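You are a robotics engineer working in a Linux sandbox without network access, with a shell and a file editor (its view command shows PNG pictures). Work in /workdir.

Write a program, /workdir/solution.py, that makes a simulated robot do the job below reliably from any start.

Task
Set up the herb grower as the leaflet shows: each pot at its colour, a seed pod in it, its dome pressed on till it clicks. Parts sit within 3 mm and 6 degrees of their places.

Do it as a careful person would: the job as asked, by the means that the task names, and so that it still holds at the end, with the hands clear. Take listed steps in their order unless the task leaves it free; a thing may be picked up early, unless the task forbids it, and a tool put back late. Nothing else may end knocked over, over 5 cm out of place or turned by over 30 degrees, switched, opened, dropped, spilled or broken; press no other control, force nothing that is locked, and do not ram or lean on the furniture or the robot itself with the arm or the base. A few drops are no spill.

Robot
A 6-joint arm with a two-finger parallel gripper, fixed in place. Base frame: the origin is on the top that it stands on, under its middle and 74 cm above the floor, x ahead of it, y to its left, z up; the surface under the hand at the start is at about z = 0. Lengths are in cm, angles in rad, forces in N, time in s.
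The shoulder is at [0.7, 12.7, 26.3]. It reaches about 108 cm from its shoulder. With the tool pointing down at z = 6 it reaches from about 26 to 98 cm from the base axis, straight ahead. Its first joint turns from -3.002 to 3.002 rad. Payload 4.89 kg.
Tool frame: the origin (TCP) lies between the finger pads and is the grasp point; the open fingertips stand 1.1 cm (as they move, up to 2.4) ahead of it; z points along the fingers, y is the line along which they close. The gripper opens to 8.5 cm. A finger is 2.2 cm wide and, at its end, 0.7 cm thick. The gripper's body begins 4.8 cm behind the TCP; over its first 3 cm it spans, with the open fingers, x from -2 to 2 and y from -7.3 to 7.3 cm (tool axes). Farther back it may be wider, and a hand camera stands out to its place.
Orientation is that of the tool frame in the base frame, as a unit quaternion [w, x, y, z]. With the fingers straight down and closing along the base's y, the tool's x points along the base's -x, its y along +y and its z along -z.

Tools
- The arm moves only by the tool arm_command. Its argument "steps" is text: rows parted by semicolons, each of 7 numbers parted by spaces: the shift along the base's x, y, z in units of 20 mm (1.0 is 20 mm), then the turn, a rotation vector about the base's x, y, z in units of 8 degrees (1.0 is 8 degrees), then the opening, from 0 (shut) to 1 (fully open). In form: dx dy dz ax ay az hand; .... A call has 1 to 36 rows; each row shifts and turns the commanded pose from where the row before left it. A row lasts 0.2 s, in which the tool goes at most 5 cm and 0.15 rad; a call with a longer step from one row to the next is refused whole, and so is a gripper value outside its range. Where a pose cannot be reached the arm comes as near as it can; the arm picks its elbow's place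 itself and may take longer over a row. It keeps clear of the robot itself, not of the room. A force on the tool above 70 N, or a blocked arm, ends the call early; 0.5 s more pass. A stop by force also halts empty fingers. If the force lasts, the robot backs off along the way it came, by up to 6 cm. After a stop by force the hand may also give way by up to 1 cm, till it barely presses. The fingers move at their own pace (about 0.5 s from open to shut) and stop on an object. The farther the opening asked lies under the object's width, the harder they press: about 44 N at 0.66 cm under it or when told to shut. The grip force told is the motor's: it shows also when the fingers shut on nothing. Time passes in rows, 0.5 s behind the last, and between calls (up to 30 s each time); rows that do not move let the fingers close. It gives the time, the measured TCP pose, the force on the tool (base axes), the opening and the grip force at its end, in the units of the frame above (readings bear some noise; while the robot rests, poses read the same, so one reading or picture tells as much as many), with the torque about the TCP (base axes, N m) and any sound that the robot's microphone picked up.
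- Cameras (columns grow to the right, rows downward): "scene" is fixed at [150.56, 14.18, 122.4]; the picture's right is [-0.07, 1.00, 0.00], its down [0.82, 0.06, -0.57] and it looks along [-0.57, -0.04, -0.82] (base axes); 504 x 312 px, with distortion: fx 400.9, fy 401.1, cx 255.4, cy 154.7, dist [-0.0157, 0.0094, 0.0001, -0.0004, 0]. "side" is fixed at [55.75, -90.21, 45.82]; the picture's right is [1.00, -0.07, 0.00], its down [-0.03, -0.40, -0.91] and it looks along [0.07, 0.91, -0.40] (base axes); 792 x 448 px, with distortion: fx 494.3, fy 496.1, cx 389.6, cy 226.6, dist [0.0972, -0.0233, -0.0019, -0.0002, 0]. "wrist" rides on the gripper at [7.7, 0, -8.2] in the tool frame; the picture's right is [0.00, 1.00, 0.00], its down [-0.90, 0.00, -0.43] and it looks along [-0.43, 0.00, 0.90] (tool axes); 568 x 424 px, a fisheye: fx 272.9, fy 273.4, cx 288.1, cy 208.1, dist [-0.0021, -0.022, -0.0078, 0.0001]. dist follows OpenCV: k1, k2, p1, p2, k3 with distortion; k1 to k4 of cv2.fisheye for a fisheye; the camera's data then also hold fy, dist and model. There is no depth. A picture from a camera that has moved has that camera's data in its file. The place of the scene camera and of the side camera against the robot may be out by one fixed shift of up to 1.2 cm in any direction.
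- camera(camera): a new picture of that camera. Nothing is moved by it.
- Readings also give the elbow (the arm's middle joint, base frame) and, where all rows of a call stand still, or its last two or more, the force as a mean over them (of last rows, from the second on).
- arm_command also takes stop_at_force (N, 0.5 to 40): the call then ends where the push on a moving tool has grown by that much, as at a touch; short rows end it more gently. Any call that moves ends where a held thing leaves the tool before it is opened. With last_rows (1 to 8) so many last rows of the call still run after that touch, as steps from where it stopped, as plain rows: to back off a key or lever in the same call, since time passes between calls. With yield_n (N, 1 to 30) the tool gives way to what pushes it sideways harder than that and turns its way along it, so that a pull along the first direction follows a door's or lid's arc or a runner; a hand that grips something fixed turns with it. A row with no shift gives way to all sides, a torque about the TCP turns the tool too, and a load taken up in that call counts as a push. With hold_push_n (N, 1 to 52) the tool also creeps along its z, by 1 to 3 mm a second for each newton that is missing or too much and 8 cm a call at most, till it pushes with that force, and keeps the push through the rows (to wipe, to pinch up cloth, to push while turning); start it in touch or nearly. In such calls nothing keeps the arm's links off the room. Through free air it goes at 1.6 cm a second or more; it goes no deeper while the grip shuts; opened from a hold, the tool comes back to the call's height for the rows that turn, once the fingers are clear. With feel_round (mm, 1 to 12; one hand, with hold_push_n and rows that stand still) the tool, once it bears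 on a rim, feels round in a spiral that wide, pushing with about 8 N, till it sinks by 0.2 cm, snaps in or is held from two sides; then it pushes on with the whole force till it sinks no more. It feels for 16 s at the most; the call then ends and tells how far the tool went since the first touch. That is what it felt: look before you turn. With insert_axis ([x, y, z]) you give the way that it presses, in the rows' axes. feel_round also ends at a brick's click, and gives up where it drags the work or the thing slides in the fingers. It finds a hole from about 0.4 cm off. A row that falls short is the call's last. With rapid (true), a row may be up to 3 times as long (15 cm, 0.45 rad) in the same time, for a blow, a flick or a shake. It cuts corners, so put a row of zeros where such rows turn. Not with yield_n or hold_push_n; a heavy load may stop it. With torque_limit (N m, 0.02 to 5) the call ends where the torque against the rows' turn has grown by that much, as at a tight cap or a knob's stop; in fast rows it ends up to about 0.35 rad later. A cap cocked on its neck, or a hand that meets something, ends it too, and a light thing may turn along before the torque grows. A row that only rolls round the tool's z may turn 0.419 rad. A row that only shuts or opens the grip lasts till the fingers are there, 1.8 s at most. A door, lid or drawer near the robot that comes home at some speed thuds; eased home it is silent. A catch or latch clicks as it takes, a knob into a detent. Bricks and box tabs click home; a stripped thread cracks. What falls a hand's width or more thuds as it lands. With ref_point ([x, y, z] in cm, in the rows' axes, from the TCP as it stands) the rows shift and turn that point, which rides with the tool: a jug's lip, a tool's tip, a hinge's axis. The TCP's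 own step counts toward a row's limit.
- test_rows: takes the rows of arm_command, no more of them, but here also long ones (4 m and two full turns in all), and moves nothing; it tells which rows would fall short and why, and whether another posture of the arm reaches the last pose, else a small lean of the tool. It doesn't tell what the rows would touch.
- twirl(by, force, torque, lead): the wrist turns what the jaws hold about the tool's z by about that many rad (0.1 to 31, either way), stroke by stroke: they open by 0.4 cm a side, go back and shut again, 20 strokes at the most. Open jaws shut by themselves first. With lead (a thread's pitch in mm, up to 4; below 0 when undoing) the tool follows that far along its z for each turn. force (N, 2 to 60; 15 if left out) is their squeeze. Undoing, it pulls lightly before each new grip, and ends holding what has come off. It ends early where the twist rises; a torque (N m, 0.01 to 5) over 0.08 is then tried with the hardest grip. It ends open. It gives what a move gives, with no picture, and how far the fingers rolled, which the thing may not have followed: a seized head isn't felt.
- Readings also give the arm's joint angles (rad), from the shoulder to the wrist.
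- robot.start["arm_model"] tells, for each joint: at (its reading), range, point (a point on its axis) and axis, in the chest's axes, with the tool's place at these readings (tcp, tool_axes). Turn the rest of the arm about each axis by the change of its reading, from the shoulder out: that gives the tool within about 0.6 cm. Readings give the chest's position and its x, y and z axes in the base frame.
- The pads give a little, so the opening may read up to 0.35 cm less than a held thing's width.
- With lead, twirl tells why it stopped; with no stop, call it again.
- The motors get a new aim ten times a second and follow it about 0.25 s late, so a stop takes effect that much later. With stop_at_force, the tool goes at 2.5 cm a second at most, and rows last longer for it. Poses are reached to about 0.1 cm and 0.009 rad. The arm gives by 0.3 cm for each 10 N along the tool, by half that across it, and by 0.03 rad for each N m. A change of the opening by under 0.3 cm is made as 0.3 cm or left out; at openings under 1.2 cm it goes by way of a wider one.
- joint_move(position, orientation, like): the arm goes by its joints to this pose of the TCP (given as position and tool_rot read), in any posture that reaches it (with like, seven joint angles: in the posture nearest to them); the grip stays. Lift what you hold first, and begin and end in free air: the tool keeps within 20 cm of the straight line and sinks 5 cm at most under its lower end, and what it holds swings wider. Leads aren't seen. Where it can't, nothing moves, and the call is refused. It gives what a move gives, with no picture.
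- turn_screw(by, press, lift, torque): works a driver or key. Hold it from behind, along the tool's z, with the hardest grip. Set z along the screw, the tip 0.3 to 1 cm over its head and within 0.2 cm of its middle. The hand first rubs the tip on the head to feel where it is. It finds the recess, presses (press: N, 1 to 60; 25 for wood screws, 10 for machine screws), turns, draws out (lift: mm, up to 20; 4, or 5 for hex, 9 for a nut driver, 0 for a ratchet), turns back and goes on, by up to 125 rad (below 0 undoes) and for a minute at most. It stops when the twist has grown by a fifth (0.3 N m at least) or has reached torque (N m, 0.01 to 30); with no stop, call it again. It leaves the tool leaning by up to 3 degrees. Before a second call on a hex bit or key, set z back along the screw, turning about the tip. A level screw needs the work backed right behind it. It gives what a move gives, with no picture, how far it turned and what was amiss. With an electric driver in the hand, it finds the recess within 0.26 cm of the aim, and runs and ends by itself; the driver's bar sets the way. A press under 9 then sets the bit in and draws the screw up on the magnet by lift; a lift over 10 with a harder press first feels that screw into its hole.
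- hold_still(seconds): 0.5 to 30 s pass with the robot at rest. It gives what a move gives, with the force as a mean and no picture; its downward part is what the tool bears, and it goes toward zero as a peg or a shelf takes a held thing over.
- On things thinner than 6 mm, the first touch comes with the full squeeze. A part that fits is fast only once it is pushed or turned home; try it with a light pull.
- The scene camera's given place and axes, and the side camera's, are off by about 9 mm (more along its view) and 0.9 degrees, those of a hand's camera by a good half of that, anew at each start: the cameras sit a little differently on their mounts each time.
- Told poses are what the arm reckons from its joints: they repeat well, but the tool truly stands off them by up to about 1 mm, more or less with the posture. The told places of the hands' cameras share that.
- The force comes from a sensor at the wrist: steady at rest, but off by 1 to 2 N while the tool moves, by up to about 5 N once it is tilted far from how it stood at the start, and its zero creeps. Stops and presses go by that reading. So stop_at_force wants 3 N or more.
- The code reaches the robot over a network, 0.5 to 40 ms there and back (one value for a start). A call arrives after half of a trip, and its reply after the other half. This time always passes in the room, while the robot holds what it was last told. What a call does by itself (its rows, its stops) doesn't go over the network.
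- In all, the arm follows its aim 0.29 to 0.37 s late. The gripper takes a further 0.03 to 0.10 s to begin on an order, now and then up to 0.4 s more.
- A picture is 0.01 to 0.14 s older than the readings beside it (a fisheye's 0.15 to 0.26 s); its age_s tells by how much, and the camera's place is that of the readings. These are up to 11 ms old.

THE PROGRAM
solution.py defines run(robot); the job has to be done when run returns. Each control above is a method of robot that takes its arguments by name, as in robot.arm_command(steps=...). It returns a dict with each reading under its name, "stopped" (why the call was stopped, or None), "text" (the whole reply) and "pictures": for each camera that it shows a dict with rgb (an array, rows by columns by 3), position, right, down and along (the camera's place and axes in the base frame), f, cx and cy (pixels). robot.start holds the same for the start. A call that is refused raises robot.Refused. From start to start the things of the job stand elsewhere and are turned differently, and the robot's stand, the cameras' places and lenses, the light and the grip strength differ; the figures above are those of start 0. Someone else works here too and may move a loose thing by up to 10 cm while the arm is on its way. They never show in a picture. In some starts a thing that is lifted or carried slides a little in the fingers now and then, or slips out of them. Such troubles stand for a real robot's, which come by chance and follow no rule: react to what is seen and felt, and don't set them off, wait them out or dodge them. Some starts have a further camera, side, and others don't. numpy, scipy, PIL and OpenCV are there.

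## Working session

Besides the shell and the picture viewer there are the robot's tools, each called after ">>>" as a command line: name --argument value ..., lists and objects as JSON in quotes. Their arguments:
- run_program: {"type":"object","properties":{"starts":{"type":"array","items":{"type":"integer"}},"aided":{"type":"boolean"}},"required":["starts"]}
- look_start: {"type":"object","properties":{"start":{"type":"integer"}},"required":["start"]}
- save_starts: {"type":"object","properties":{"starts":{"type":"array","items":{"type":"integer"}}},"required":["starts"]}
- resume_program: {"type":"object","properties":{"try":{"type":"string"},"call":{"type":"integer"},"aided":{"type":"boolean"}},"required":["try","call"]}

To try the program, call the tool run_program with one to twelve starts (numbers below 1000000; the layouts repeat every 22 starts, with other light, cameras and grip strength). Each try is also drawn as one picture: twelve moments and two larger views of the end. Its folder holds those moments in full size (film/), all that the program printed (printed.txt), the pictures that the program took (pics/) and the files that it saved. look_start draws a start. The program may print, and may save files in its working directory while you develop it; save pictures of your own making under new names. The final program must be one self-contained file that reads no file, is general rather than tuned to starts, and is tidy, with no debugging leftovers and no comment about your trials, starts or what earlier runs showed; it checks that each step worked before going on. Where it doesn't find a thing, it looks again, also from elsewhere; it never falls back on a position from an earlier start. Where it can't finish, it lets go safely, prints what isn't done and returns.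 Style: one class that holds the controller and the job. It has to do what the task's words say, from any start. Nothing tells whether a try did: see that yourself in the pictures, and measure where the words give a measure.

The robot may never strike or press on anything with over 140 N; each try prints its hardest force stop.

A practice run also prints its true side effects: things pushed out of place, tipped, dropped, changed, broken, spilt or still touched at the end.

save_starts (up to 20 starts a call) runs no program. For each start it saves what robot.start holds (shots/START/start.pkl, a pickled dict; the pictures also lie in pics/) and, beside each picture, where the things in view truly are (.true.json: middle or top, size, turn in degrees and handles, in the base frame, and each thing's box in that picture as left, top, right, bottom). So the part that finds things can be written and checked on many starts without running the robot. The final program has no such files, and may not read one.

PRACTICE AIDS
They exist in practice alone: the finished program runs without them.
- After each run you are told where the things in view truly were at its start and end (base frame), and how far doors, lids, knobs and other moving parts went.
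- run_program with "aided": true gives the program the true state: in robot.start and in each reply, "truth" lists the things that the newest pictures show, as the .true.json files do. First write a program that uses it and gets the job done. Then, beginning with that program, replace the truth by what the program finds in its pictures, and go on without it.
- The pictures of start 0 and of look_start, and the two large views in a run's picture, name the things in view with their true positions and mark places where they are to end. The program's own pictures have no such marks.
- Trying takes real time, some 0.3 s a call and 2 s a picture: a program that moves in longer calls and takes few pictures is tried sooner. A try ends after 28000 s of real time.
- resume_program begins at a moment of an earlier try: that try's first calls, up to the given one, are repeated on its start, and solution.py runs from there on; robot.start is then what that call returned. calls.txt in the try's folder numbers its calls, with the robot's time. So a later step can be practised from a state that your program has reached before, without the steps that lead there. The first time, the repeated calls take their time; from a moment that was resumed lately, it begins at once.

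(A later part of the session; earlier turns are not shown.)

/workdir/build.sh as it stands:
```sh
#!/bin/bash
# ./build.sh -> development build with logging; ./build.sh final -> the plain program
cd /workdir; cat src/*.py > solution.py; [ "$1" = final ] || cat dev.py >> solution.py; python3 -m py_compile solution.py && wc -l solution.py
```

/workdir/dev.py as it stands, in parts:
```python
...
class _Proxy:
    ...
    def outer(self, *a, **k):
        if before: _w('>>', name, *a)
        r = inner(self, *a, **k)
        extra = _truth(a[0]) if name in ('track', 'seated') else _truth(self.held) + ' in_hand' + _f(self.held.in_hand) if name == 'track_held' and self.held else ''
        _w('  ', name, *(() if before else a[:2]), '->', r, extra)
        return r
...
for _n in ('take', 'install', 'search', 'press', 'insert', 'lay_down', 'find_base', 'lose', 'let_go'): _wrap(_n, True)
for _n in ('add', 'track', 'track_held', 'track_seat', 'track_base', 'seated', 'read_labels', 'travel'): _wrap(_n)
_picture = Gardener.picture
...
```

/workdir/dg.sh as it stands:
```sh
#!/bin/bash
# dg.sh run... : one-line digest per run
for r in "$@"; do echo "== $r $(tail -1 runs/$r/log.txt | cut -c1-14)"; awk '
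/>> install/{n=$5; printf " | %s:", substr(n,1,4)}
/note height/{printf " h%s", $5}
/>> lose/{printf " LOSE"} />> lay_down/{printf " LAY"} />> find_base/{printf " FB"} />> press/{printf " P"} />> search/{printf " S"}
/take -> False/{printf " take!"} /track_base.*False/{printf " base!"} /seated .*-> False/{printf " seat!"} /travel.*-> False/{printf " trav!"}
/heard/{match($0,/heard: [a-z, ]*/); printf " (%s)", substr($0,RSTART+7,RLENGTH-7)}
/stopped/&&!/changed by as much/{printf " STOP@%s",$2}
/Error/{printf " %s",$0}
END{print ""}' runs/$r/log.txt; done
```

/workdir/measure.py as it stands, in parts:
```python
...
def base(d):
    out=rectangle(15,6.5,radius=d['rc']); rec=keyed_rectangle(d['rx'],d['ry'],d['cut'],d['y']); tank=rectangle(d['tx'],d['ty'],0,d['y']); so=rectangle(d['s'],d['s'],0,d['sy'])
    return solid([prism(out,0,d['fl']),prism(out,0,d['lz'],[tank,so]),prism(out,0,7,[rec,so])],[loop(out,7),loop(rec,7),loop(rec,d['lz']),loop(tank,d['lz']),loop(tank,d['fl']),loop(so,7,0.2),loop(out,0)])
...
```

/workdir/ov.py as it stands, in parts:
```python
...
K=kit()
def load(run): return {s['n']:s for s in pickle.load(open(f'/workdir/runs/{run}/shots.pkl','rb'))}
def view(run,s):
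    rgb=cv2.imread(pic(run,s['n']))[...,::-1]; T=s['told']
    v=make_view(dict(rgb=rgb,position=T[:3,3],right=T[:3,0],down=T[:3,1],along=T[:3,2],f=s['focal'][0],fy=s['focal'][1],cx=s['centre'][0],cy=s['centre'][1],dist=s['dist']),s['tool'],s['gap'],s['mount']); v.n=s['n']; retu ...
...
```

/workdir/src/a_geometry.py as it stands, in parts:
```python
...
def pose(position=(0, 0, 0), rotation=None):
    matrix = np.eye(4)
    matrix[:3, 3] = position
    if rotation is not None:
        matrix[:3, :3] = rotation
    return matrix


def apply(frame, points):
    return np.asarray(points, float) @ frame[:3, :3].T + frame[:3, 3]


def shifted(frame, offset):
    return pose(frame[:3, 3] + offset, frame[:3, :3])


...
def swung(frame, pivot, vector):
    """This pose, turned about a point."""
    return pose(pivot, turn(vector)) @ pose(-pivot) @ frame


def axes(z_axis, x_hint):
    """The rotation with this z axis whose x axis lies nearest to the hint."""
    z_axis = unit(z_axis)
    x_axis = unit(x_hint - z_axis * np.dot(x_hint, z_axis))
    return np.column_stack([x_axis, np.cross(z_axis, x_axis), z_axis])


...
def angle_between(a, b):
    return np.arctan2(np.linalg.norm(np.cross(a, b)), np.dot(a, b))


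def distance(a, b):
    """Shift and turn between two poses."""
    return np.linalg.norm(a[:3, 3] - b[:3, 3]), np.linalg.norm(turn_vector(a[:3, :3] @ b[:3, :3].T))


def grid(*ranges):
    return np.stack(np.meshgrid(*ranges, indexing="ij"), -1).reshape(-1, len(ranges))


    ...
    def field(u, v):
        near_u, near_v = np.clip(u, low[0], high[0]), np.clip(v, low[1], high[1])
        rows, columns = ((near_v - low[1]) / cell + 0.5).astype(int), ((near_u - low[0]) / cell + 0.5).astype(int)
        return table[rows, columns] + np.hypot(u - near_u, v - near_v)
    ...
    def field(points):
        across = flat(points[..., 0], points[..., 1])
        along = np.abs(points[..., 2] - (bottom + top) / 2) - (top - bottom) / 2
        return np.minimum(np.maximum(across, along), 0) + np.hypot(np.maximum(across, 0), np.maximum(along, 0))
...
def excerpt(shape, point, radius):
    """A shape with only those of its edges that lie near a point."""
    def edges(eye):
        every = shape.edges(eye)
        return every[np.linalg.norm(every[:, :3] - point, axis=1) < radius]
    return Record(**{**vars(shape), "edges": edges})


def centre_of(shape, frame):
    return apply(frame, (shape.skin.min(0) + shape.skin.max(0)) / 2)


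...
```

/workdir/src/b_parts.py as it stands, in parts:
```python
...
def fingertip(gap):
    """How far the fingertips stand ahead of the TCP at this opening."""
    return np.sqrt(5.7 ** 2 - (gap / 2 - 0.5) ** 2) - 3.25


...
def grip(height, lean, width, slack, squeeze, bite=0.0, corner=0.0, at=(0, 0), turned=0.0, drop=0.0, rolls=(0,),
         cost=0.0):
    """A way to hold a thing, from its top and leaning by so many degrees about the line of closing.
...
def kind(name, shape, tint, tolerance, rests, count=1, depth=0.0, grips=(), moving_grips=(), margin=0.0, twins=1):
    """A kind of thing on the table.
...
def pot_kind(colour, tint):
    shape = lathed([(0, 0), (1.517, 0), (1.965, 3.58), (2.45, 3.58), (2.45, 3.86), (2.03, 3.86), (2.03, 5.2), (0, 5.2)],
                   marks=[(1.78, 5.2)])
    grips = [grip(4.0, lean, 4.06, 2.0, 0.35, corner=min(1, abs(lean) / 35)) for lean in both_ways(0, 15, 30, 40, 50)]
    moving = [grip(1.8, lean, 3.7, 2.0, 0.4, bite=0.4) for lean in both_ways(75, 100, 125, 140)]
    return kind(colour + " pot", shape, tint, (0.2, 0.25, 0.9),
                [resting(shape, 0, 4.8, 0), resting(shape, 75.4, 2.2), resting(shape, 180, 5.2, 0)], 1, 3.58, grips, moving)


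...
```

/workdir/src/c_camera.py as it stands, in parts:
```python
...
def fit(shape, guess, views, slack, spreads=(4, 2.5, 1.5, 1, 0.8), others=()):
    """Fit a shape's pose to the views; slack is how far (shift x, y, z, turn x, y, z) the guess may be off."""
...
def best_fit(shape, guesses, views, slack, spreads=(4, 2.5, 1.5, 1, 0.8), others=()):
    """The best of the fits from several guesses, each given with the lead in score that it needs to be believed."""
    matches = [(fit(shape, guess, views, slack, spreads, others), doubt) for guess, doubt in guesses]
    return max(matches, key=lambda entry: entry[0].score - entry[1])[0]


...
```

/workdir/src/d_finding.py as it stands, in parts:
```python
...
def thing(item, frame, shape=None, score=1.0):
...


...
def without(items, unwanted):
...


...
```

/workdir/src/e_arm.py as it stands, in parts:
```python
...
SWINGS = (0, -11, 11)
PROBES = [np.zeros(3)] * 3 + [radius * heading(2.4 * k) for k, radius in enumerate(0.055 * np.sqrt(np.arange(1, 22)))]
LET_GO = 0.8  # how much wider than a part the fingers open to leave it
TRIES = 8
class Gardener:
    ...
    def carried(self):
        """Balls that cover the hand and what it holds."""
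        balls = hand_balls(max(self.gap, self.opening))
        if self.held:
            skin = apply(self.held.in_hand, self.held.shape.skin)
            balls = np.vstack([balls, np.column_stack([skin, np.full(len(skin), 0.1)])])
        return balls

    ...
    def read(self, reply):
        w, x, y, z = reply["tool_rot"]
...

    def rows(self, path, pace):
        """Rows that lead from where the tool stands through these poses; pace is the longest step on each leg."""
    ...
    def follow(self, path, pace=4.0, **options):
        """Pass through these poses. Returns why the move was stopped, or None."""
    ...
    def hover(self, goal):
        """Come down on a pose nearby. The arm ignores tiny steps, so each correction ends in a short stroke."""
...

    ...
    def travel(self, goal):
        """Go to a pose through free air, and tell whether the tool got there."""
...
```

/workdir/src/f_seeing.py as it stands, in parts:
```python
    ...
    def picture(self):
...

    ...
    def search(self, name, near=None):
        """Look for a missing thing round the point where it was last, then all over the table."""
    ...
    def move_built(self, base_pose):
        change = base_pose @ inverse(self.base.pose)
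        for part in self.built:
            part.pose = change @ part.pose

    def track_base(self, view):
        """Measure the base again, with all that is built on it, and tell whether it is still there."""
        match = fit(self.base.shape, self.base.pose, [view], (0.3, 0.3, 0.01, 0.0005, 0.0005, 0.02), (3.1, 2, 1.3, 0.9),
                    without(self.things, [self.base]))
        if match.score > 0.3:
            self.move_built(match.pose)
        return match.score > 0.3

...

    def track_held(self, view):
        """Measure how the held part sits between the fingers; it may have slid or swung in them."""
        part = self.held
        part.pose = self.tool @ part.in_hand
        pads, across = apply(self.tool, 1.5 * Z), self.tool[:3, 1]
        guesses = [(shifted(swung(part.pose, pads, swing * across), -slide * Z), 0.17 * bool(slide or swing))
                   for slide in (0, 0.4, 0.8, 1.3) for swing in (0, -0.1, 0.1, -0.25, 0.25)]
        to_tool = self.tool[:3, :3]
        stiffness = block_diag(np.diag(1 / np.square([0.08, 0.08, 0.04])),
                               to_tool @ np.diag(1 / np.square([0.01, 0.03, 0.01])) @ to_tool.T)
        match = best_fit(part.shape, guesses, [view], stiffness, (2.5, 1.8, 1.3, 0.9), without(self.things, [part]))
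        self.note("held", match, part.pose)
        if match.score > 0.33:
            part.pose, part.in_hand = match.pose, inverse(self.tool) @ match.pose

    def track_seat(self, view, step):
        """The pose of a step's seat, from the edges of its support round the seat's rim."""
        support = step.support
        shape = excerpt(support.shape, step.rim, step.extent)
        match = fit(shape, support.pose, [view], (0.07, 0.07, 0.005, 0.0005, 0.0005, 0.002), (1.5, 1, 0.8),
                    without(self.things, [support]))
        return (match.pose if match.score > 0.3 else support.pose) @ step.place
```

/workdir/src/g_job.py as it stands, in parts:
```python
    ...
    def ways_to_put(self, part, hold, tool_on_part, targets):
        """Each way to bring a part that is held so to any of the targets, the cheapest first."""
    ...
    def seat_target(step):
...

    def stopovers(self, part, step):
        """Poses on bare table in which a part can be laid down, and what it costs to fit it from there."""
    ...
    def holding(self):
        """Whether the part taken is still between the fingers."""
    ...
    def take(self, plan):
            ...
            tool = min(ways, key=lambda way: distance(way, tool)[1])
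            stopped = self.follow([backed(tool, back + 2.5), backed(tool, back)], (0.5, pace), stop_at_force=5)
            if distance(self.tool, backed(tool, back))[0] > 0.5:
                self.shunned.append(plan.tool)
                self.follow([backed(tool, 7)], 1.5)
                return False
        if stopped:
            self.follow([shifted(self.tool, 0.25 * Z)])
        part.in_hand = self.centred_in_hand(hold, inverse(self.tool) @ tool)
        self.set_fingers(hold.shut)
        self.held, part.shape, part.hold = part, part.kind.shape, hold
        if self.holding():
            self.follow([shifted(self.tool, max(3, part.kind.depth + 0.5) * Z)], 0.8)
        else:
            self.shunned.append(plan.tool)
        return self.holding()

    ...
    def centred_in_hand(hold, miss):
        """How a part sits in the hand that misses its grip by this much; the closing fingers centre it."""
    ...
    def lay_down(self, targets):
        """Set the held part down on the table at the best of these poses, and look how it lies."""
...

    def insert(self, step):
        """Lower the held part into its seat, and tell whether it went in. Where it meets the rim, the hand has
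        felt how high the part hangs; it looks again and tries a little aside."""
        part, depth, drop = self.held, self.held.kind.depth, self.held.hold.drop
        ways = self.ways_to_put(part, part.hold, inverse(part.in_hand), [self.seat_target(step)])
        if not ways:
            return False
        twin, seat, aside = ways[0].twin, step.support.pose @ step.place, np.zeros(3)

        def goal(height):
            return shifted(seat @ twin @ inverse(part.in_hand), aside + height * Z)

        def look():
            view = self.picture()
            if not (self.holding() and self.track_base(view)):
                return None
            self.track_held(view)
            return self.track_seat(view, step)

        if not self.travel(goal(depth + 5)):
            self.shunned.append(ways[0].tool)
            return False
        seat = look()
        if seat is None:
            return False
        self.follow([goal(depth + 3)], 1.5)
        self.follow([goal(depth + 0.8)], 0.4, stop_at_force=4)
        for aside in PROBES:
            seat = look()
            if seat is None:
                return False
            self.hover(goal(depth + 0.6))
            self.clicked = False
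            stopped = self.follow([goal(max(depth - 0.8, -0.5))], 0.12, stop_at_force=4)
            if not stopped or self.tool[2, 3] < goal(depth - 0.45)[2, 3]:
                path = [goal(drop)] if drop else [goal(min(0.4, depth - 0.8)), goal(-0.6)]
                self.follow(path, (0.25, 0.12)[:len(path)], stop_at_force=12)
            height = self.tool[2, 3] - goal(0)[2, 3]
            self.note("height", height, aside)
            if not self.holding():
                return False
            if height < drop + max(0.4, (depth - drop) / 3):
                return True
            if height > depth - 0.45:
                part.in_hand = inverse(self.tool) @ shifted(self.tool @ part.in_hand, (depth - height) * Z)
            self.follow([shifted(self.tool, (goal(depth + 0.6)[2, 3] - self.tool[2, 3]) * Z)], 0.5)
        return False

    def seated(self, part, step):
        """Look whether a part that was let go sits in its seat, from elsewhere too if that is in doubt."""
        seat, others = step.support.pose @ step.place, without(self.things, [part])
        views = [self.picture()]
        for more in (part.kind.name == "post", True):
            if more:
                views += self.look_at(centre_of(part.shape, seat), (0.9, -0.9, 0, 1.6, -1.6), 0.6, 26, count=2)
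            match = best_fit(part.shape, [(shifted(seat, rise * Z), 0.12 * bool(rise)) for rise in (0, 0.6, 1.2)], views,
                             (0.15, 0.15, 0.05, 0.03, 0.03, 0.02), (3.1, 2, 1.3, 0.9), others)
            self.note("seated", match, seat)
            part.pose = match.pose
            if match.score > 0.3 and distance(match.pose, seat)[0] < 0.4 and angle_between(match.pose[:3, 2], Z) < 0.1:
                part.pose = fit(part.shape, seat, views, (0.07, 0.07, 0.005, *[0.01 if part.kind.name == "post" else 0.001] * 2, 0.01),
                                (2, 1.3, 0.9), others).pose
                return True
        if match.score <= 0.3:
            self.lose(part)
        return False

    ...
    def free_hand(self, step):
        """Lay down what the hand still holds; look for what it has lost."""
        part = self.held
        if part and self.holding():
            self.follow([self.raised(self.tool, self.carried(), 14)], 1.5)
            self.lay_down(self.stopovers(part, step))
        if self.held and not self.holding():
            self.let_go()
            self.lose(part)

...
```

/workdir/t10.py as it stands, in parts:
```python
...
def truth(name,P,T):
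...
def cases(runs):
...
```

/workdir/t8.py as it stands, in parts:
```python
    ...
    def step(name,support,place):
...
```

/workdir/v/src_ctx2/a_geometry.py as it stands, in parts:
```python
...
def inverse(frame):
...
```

```bash
cd /workdir && cp -r src v/src_ctx4 && python3 - <<'E'
import re
p='src/f_seeing.py'; s=open(p).read()
a=s.index('    def track_held('); b=s.index('    def track_seat(')
s=s[:a]+'''    def track_held(self, view):
        """Measure how the held part sits between the fingers; it may have slid or swung in them."""
        part = self.held
        part.pose = self.tool @ part.in_hand
        pads = apply(self.tool, grid([-1, 0, 1], [0], fingertip(self.gap) - np.arange(3)))
        pivot, across, upward = pads[4], self.tool[:3, 1], self.tool[:3, :3] @ part.upward
        guesses = [(shifted(swung(part.pose, pivot, swing * across), -slide * Z), 0.12 * bool(slide) + 0.18 * bool(swing))
                   for slide in SLIDES for swing in (0, -0.1, 0.1, -0.25, 0.25)]
        guesses[1:] = [guess for guess in guesses[1:] if part.shape.field(apply(inverse(guess[0]), pads)).min() < 0]
        stiffness = block_diag(np.eye(3) / 0.15 ** 2 + np.outer(upward, upward) / 0.04 ** 2 + np.outer(across, across) / 0.08 ** 2,
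                               np.eye(3) / 0.01 ** 2 - np.outer(across, across) * (1 / 0.01 ** 2 - 1 / 0.03 ** 2))
        lever = np.eye(6)
        lever[:3, 3:] = np.cross(pivot - part.pose[:3, 3], np.eye(3))
        match = best_fit(part.shape, guesses, [view], lever.T @ stiffness @ lever, (2.5, 1.8, 1.3, 0.9),
                         without(self.things, [part]))
        self.note("held", match, part.pose)
        if match.score > 0.33:
            part.pose, part.in_hand = match.pose, inverse(self.tool) @ match.pose

'''+s[b:]
open(p,'w').write(s)
p='src/e_arm.py'; s=open(p).read()
s=s.replace("LET_GO = 0.8","SLIDES = (0, 0.4, 0.8, 1.3, 1.8, 2.3, 2.8)  # how far a part may have slid down between the fingers\nLET_GO = 0.8")
open(p,'w').write(s)
E
./build.sh
python3 -c "
import numpy as np
p=np.array([1.,2,3]);w=np.array([.3,-.2,.5])
print(np.cross(p,np.eye(3))@w, np.cross(w,p))"
cat > t22.py <<'E'
"""offline test of track_held: first two looks of each carry"""
from t10 import *
import time
class G(Gardener):
    def __init__(s): pass
    def note(s,*a): s.m=a[1]
g=G(); rows=[]
for run in sys.argv[1:]:
  S=load(run)
  for _,n,s,first,k in cases([run]):
    if k>2: continue
    name=s['held'][0]
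    if k==1:
        part=thing(K[name],s['tool']@first); part.in_hand=first
        part.upward=S[n-1]['tool'][2,:3] if n-1 in S else -Z
    g.held=part; g.tool=s['tool']; g.gap=s['gap']
    g.things=[thing(K[m],P) for m,P in s['things'] if m in K and not (m==name and np.linalg.norm(P[:3,3]-(s['tool']@s['held'][1])[:3,3])<3 )]
    t=truth(name,s['tool']@first,s['truth'])
    if not t: continue
    t0=time.time(); g.track_held(view(run,s))
    e=(centre_of(K[name].shape,part.pose)-t['centre'])+(.12*Z if name=='dome' else 0); dt=np.degrees(angle_between(part.pose[:3,2],Z))-t['tilt']
    if k==2: rows.append((name.split()[-1],np.hypot(*e[:2]),abs(e[2]),abs(dt),g.m.score,time.time()-t0))
    if k==2 and (abs(e[2])>.25 or np.abs(e[:2]).max()>.2 or abs(dt)>3): print(run[4:],n,k,name,np.round(e,2),t['tilt'],round(dt,1),'%.2f'%g.m.score)
for nm in sorted({r[0] for r in rows}):
    a=np.array([r[1:] for r in rows if r[0]==nm]); print(nm,len(a),'med',np.round(np.median(a,0),2),'max',np.round(a.max(0),2),'minscore %.2f'%a[:,3].min())
E
./par.sh t22.py 014_start{0,19,2,7} 015_start{102,104,107,113,119,131} 016_start{202,217,221,230}
```

```text
1551 solution.py
[-1.6 -0.4  0.8] [-1.6 -0.4  0.8]
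start0 64 2 pod [-0.58 -0.04 -0.07] 7 1.4 0.41
start0 85 2 dome [ 0.17  0.11 -0.07] 3 4.6 0.28
start102 62 2 pod [ 0.22 -0.09 -0.17] 1 -0.5 0.44
start102 101 2 post [-0.19 -0.3   0.15] 1 0.1 0.74
start107 65 2 pod [ 0.08 -0.07 -0.41] 1 0.2 0.23
start107 70 2 dome [-0.06  0.12  0.3 ] 14 -13.6 0.43
deck 7 med [0.09 0.05 0.15 0.91 0.38] max [0.14 0.11 0.38 0.93 0.47] minscore 0.84
dome 22 med [0.1  0.05 0.51 0.57 0.28] max [ 0.21  0.3  13.57  0.77  0.35] minscore 0.28
gauge 7 med [0.09 0.06 0.7  0.59 0.36] max [0.15 0.09 1.35 0.65 0.45] minscore 0.39
lamp 10 med [0.08 0.08 0.58 0.74 0.63] max [0.12 0.11 1.1  0.85 1.33] minscore 0.56
pod 28 med [0.09 0.03 0.5  0.52 0.27] max [0.58 0.41 1.44 0.65 0.37] minscore 0.23
post 5 med [0.1  0.06 0.17 0.6  0.64] max [0.35 0.23 0.99 0.74 0.69] minscore 0.52
pot 28 med [0.08 0.04 0.42 0.48 0.25] max [0.21 0.23 0.89 0.63 0.29] minscore 0.40
start19 17 2 deck [ 0.23 -0.01  0.02] 0 0.3 0.93
start19 32 2 green pot [ 0.25 -0.07 -0.07] 0 0.5 0.54
start19 47 2 red pot [ 0.25  0.08 -0.02] 1 0.1 0.62
start19 52 2 pod [ 0.23 -0.03 -0.02] 0 0.3 0.61
start19 62 2 pod [ 0.22 -0.   -0.03] 2 -1.7 0.49
start19 70 2 pod [0.25 0.16 0.19] 2 -1.2 0.38
start19 75 2 dome [0.12 0.   0.19] 16 -10.8 0.35
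start19 92 2 dome [ 0.25 -0.01  0.08] 1 -0.5 0.50
start19 113 2 dome [ 0.06  0.07 -0.09] 38 -4.9 0.54
start7 22 2 gauge [ 0.44  0.02 -0.32] 3 -2.2 0.63
start104 102 2 post [ 0.01  0.01 -0.78] 59 1.0 0.73
start104 110 2 post [ 0.09  0.08 -1.36] 52 1.9 0.75
start113 17 2 deck [-0.22  0.04 -0.02] 0 0.2 0.88
start113 106 2 post [-0.82 -0.83 -1.7 ] 51 2.0 0.51
start217 76 2 pod [ 0.14  0.06 -0.31] 1 0.3 0.44
deck 7 med [0.06 0.02 0.26 0.92 0.38] max [0.23 0.06 0.36 0.93 0.42] minscore 0.88
dome 26 med [0.07 0.04 0.6  0.54 0.29] max [ 0.25  0.19 10.83  0.75  0.38] minscore 0.35
gauge 7 med [0.12 0.05 0.69 0.64 0.37] max [0.44 0.32 2.17 0.65 0.39] minscore 0.57
lamp 2 med [0.07 0.   0.64 0.64 1.35] max [0.08 0.   0.76 0.68 1.37] minscore 0.60
pod 28 med [0.08 0.03 0.59 0.55 0.27] max [0.3  0.31 1.88 0.76 0.32] minscore 0.38
post 8 med [0.09 0.21 1.11 0.59 0.61] max [1.16 1.7  1.99 0.75 0.67] minscore 0.51
pot 28 med [0.07 0.03 0.36 0.52 0.25] max [0.26 0.09 1.53 0.62 0.3 ] minscore 0.41
```

```bash
cd /workdir && cat > t23.py <<'E'
import re,sys,numpy as np
R={}
for run in sys.argv[1:]:
    name=None
    for l in open(f'runs/{run}/log.txt'):
        m=re.search(r'>> install (\w+)( pot)?',l)
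        if m: name='pot' if m[2] else m[1]
        m=re.search(r'note seated fit([\d.]+)<(\S+) (\S+) (\S+) tilt(\S+) yaw(\S+)> <(\S+) (\S+) (\S+) ',l)
        if m:
            v=list(map(float,m.groups())); R.setdefault(name,[]).append((v[0],np.hypot(v[1]-v[6],v[2]-v[7]),v[3]-v[8],v[4]))
for n,a in R.items():
    a=np.array(a); print(n,len(a),'score,horiz,dz,tilt  min',np.round(a.min(0),2),'med',np.round(np.median(a,0),2),'max',np.round(a.max(0),2))
E
python3 t23.py 016_start{202,217,221,230}; python3 t23.py 015_start{102,107,119,131}; grep -h "track_base" runs/016_start2*/log.txt | tail -3; grep -n "note seated" runs/016_start202/log.txt | tail -4
```

```text
deck 4 score,horiz,dz,tilt  min [ 0.85  0.02 -0.02  0.1 ] med [ 0.87  0.05 -0.    0.1 ] max [0.89 0.09 0.01 0.3 ]
gauge 4 score,horiz,dz,tilt  min [ 0.43  0.04 -0.01  0.4 ] med [0.48 0.05 0.   0.65] max [0.54 0.06 0.   0.9 ]
pot 16 score,horiz,dz,tilt  min [ 0.65  0.   -0.01  0.3 ] med [ 0.69  0.04 -0.01  0.65] max [0.76 0.1  0.   1.  ]
pod 16 score,horiz,dz,tilt  min [ 0.49  0.01 -0.01  0.2 ] med [0.59 0.05 0.   0.7 ] max [0.68 0.12 0.   1.5 ]
dome 16 score,horiz,dz,tilt  min [0.57 0.01 0.   0.  ] med [0.68 0.08 0.01 0.3 ] max [0.75 0.14 0.01 0.7 ]
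post 4 score,horiz,dz,tilt  min [ 0.67  0.03 -0.04  0.1 ] med [ 0.68  0.09 -0.02  0.15] max [0.7  0.11 0.   0.3 ]
lamp 6 score,horiz,dz,tilt  min [ 0.54  0.33 -0.1   0.8 ] med [ 0.64  0.4  -0.04  1.25] max [0.74 0.44 0.01 2.7 ]
deck 4 score,horiz,dz,tilt  min [0.86 0.01 0.   0.3 ] med [0.88 0.04 0.   0.35] max [0.9  0.07 0.01 0.7 ]
gauge 4 score,horiz,dz,tilt  min [0.36 0.03 0.   0.5 ] med [0.52 0.04 0.   0.6 ] max [0.65 0.06 0.   0.8 ]
pot 16 score,horiz,dz,tilt  min [ 0.57  0.01 -0.01  0.  ] med [0.66 0.04 0.   0.5 ] max [0.74 0.11 0.01 1.3 ]
pod 16 score,horiz,dz,tilt  min [ 0.55  0.01 -0.01  0.2 ] med [0.64 0.07 0.   0.8 ] max [0.67 0.1  0.01 1.3 ]
dome 14 score,horiz,dz,tilt  min [ 0.34  0.04 -0.01  0.1 ] med [0.67 0.06 0.   0.45] max [0.74 0.12 0.01 0.8 ]
1397.1 c875    track_base pic151 -> True 
1445.2 c902    track_base pic157 -> True 
1449.7 c906    track_base pic158 -> True 
697: 842.1 c486   note seated fit0.70<56.89 7.84 3.48 tilt0.1 yaw-64.2> <56.78 7.85 3.51 tilt0.0 yaw-64.5>
735: 884.7 c511   note seated fit0.54<53.73 6.39 20.47 tilt1.5 yaw-64.5> <54.13 6.51 20.51 tilt0.0 yaw-64.4>
740: 893.1 c517   note seated fit0.65<53.74 6.39 20.41 tilt1.5 yaw-64.5> <54.13 6.51 20.51 tilt0.0 yaw-64.4>
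776: 931.8 c542   note seated fit0.74<53.75 6.34 20.48 tilt0.8 yaw-64.4> <54.11 6.50 20.51 tilt0.0 yaw-64.2>
```

```bash
cd /workdir && python3 - <<'E'
def sub(p,a,b,n=1):
    s=open(p).read(); assert s.count(a)>=1,(p,a); open(p,'w').write(s.replace(a,b) if n==0 else s.replace(a,b,n))
def between(p,a,b,new):
    s=open(p).read(); i=s.index(a); j=s.index(b,i) if b else len(s); open(p,'w').write(s[:i]+new+s[j:])
sub('src/b_parts.py','grip(4.0, lean, 4.06, 2.0, 0.35, corner=min(1, abs(lean) / 35))','grip(4.0, lean, 4.06, 2.0, 0.35, corner=min(1, abs(lean) / 35), drop=0.4)')
sub('src/e_arm.py','np.full(len(skin), 0.1)','np.full(len(skin), 1.5)')
sub('src/e_arm.py','Balls that cover the hand and what it holds.','Balls that cover the hand and what it holds, with room for that to slide.')
sub('src/e_arm.py','np.arange(1, 22)','np.arange(1, 15)')
sub('src/e_arm.py','0.055 * np.sqrt','0.06 * np.sqrt')
sub('src/f_seeing.py','''        change = base_pose @ inverse(self.base.pose)
''','''        level = pose(base_pose[:3, 3] * (1, 1, 0), axes(Z, base_pose[:3, 0]))
        change = level @ inverse(self.base.pose)
''')
sub('src/f_seeing.py','def track_held(self, view):','def track_held(self, view, slides):')
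sub('src/f_seeing.py','for slide in SLIDES for','for slide in slides for')
sub('src/f_seeing.py','''        if match.score > 0.3:
            self.move_built(match.pose)
''','''        self.note("base", match)
        if match.score > 0.3:
            self.move_built(match.pose)
''')
between('src/f_seeing.py','    def track_seat(',None,'''    def track_seat(self, view, step):
        """The pose of a step's seat, from the edges of its support round the seat's rim; None if it is gone."""
        base_seen, support = self.track_base(view), step.support
        shape = excerpt(support.shape, step.rim, step.extent)
        match = fit(shape, support.pose, [view], (0.07, 0.07, 0.005, 0.0005, 0.0005, 0.002), (1.5, 1, 0.8),
                    without(self.things, [support]))
        self.note("seat", match)
        if base_seen or match.score > 0.45:
            return (match.pose if match.score > 0.3 else support.pose) @ step.place
        return None

''')
sub('src/g_job.py','''        part.in_hand = self.centred_in_hand(hold, inverse(self.tool) @ tool)
''','''        part.in_hand = part.as_taken = self.centred_in_hand(hold, inverse(self.tool) @ tool)
        part.origin, part.upward = part.pose, self.tool[2, :3]
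''')
between('src/g_job.py','    def insert(','    def seated(','''    def insert(self, step):
        """Bring the held part into its seat, and tell whether it went in. If not, it is lifted well clear."""
        part = self.held
        ways = self.ways_to_put(part, part.hold, inverse(part.in_hand), [self.seat_target(step)])
        if not ways:
            return False
        above = shifted(ways[0].tool, (part.kind.depth - part.hold.drop + 5) * Z)
        if not self.travel(above):
            self.shunned.append(ways[0].tool)
            return False
        if self.lower_in(step, ways[0].twin):
            return True
        self.follow([shifted(self.tool, max(0, above[2, 3] - self.tool[2, 3]) * Z)], 1.0)
        return False

    def lower_in(self, step, twin):
        """Lower the held part from above its seat. Where it meets the rim, the hand has felt how high the part
        hangs; it looks again and tries a little aside."""
        part, depth, drop = self.held, self.held.kind.depth, self.held.hold.drop
        aside, slides, stuck = np.zeros(3), SLIDES, False

        def goal(height):
            return shifted(seat @ twin @ inverse(part.in_hand), aside + height * Z)

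        def look():
            view = self.picture()
            if not self.holding():
                return None
            self.track_held(view, slides)
            return self.track_seat(view, step)

        seat = look()
        if seat is None:
            return False
        self.follow([goal(depth + 3.5), goal(depth + 0.8)], 0.45, stop_at_force=4)
        for aside in PROBES:
            seat = look()
            if seat is None:
                return False
            self.hover(goal(depth + 0.6))
            self.clicked = False
            stopped = self.follow([goal(max(depth - 0.8, -0.5))], 0.12, stop_at_force=4)
            if not stopped or self.tool[2, 3] < goal(depth - 0.45)[2, 3]:
                path = [goal(drop)] if drop else [goal(min(0.4, depth - 0.8)), goal(-0.6)]
                self.follow(path, (0.25, 0.12)[:len(path)], stop_at_force=10)
            height = self.tool[2, 3] - goal(0)[2, 3]
            past_rim = (self.tool @ part.as_taken)[2, 3] - seat[2, 3] < depth - 0.6
            self.note("height", height, aside)
            if not self.holding():
                return False
            if height < drop + max(0.4, (depth - drop) / 3) or (past_rim and stuck):
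                return True
            if not past_rim:
                frame = self.tool @ (part.in_hand if height > depth - 0.45 else part.as_taken)
                part.in_hand = inverse(self.tool) @ shifted(frame, (seat[2, 3] + depth - frame[2, 3]) * Z)
                slides = (0,)
            stuck = past_rim
            self.follow([shifted(self.tool, (goal(depth + 0.6)[2, 3] - self.tool[2, 3]) * Z)], 0.5)
        return False

''')
sub('src/g_job.py','''        views = [self.picture()]
        for more in''','''        play = 0.8 if part.kind.name == "lamp" else 0.4  # the lamp's weight leans the post in its socket
        views = [self.picture()]
        for more in''')
sub('src/g_job.py','distance(match.pose, seat)[0] < 0.4 and','abs(match.pose[2, 3] - seat[2, 3]) < 0.4 and distance(match.pose, seat)[0] < play and')
sub('src/g_job.py','self.lay_down(self.stopovers(part, step))','self.lay_down(self.stopovers(part, step) + [Record(pose=part.origin, rim=None, cost=9.0)])')
E
sed -i "s/'track_held', 'track_seat', 'track_base', /'track_held', /" dev.py
sed -i 's|/track_base.\*False/{printf " base!"}|/note base fit0.[012]/{printf " base!"}|' dg.sh
./build.sh
```

```text
1570 solution.py
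```

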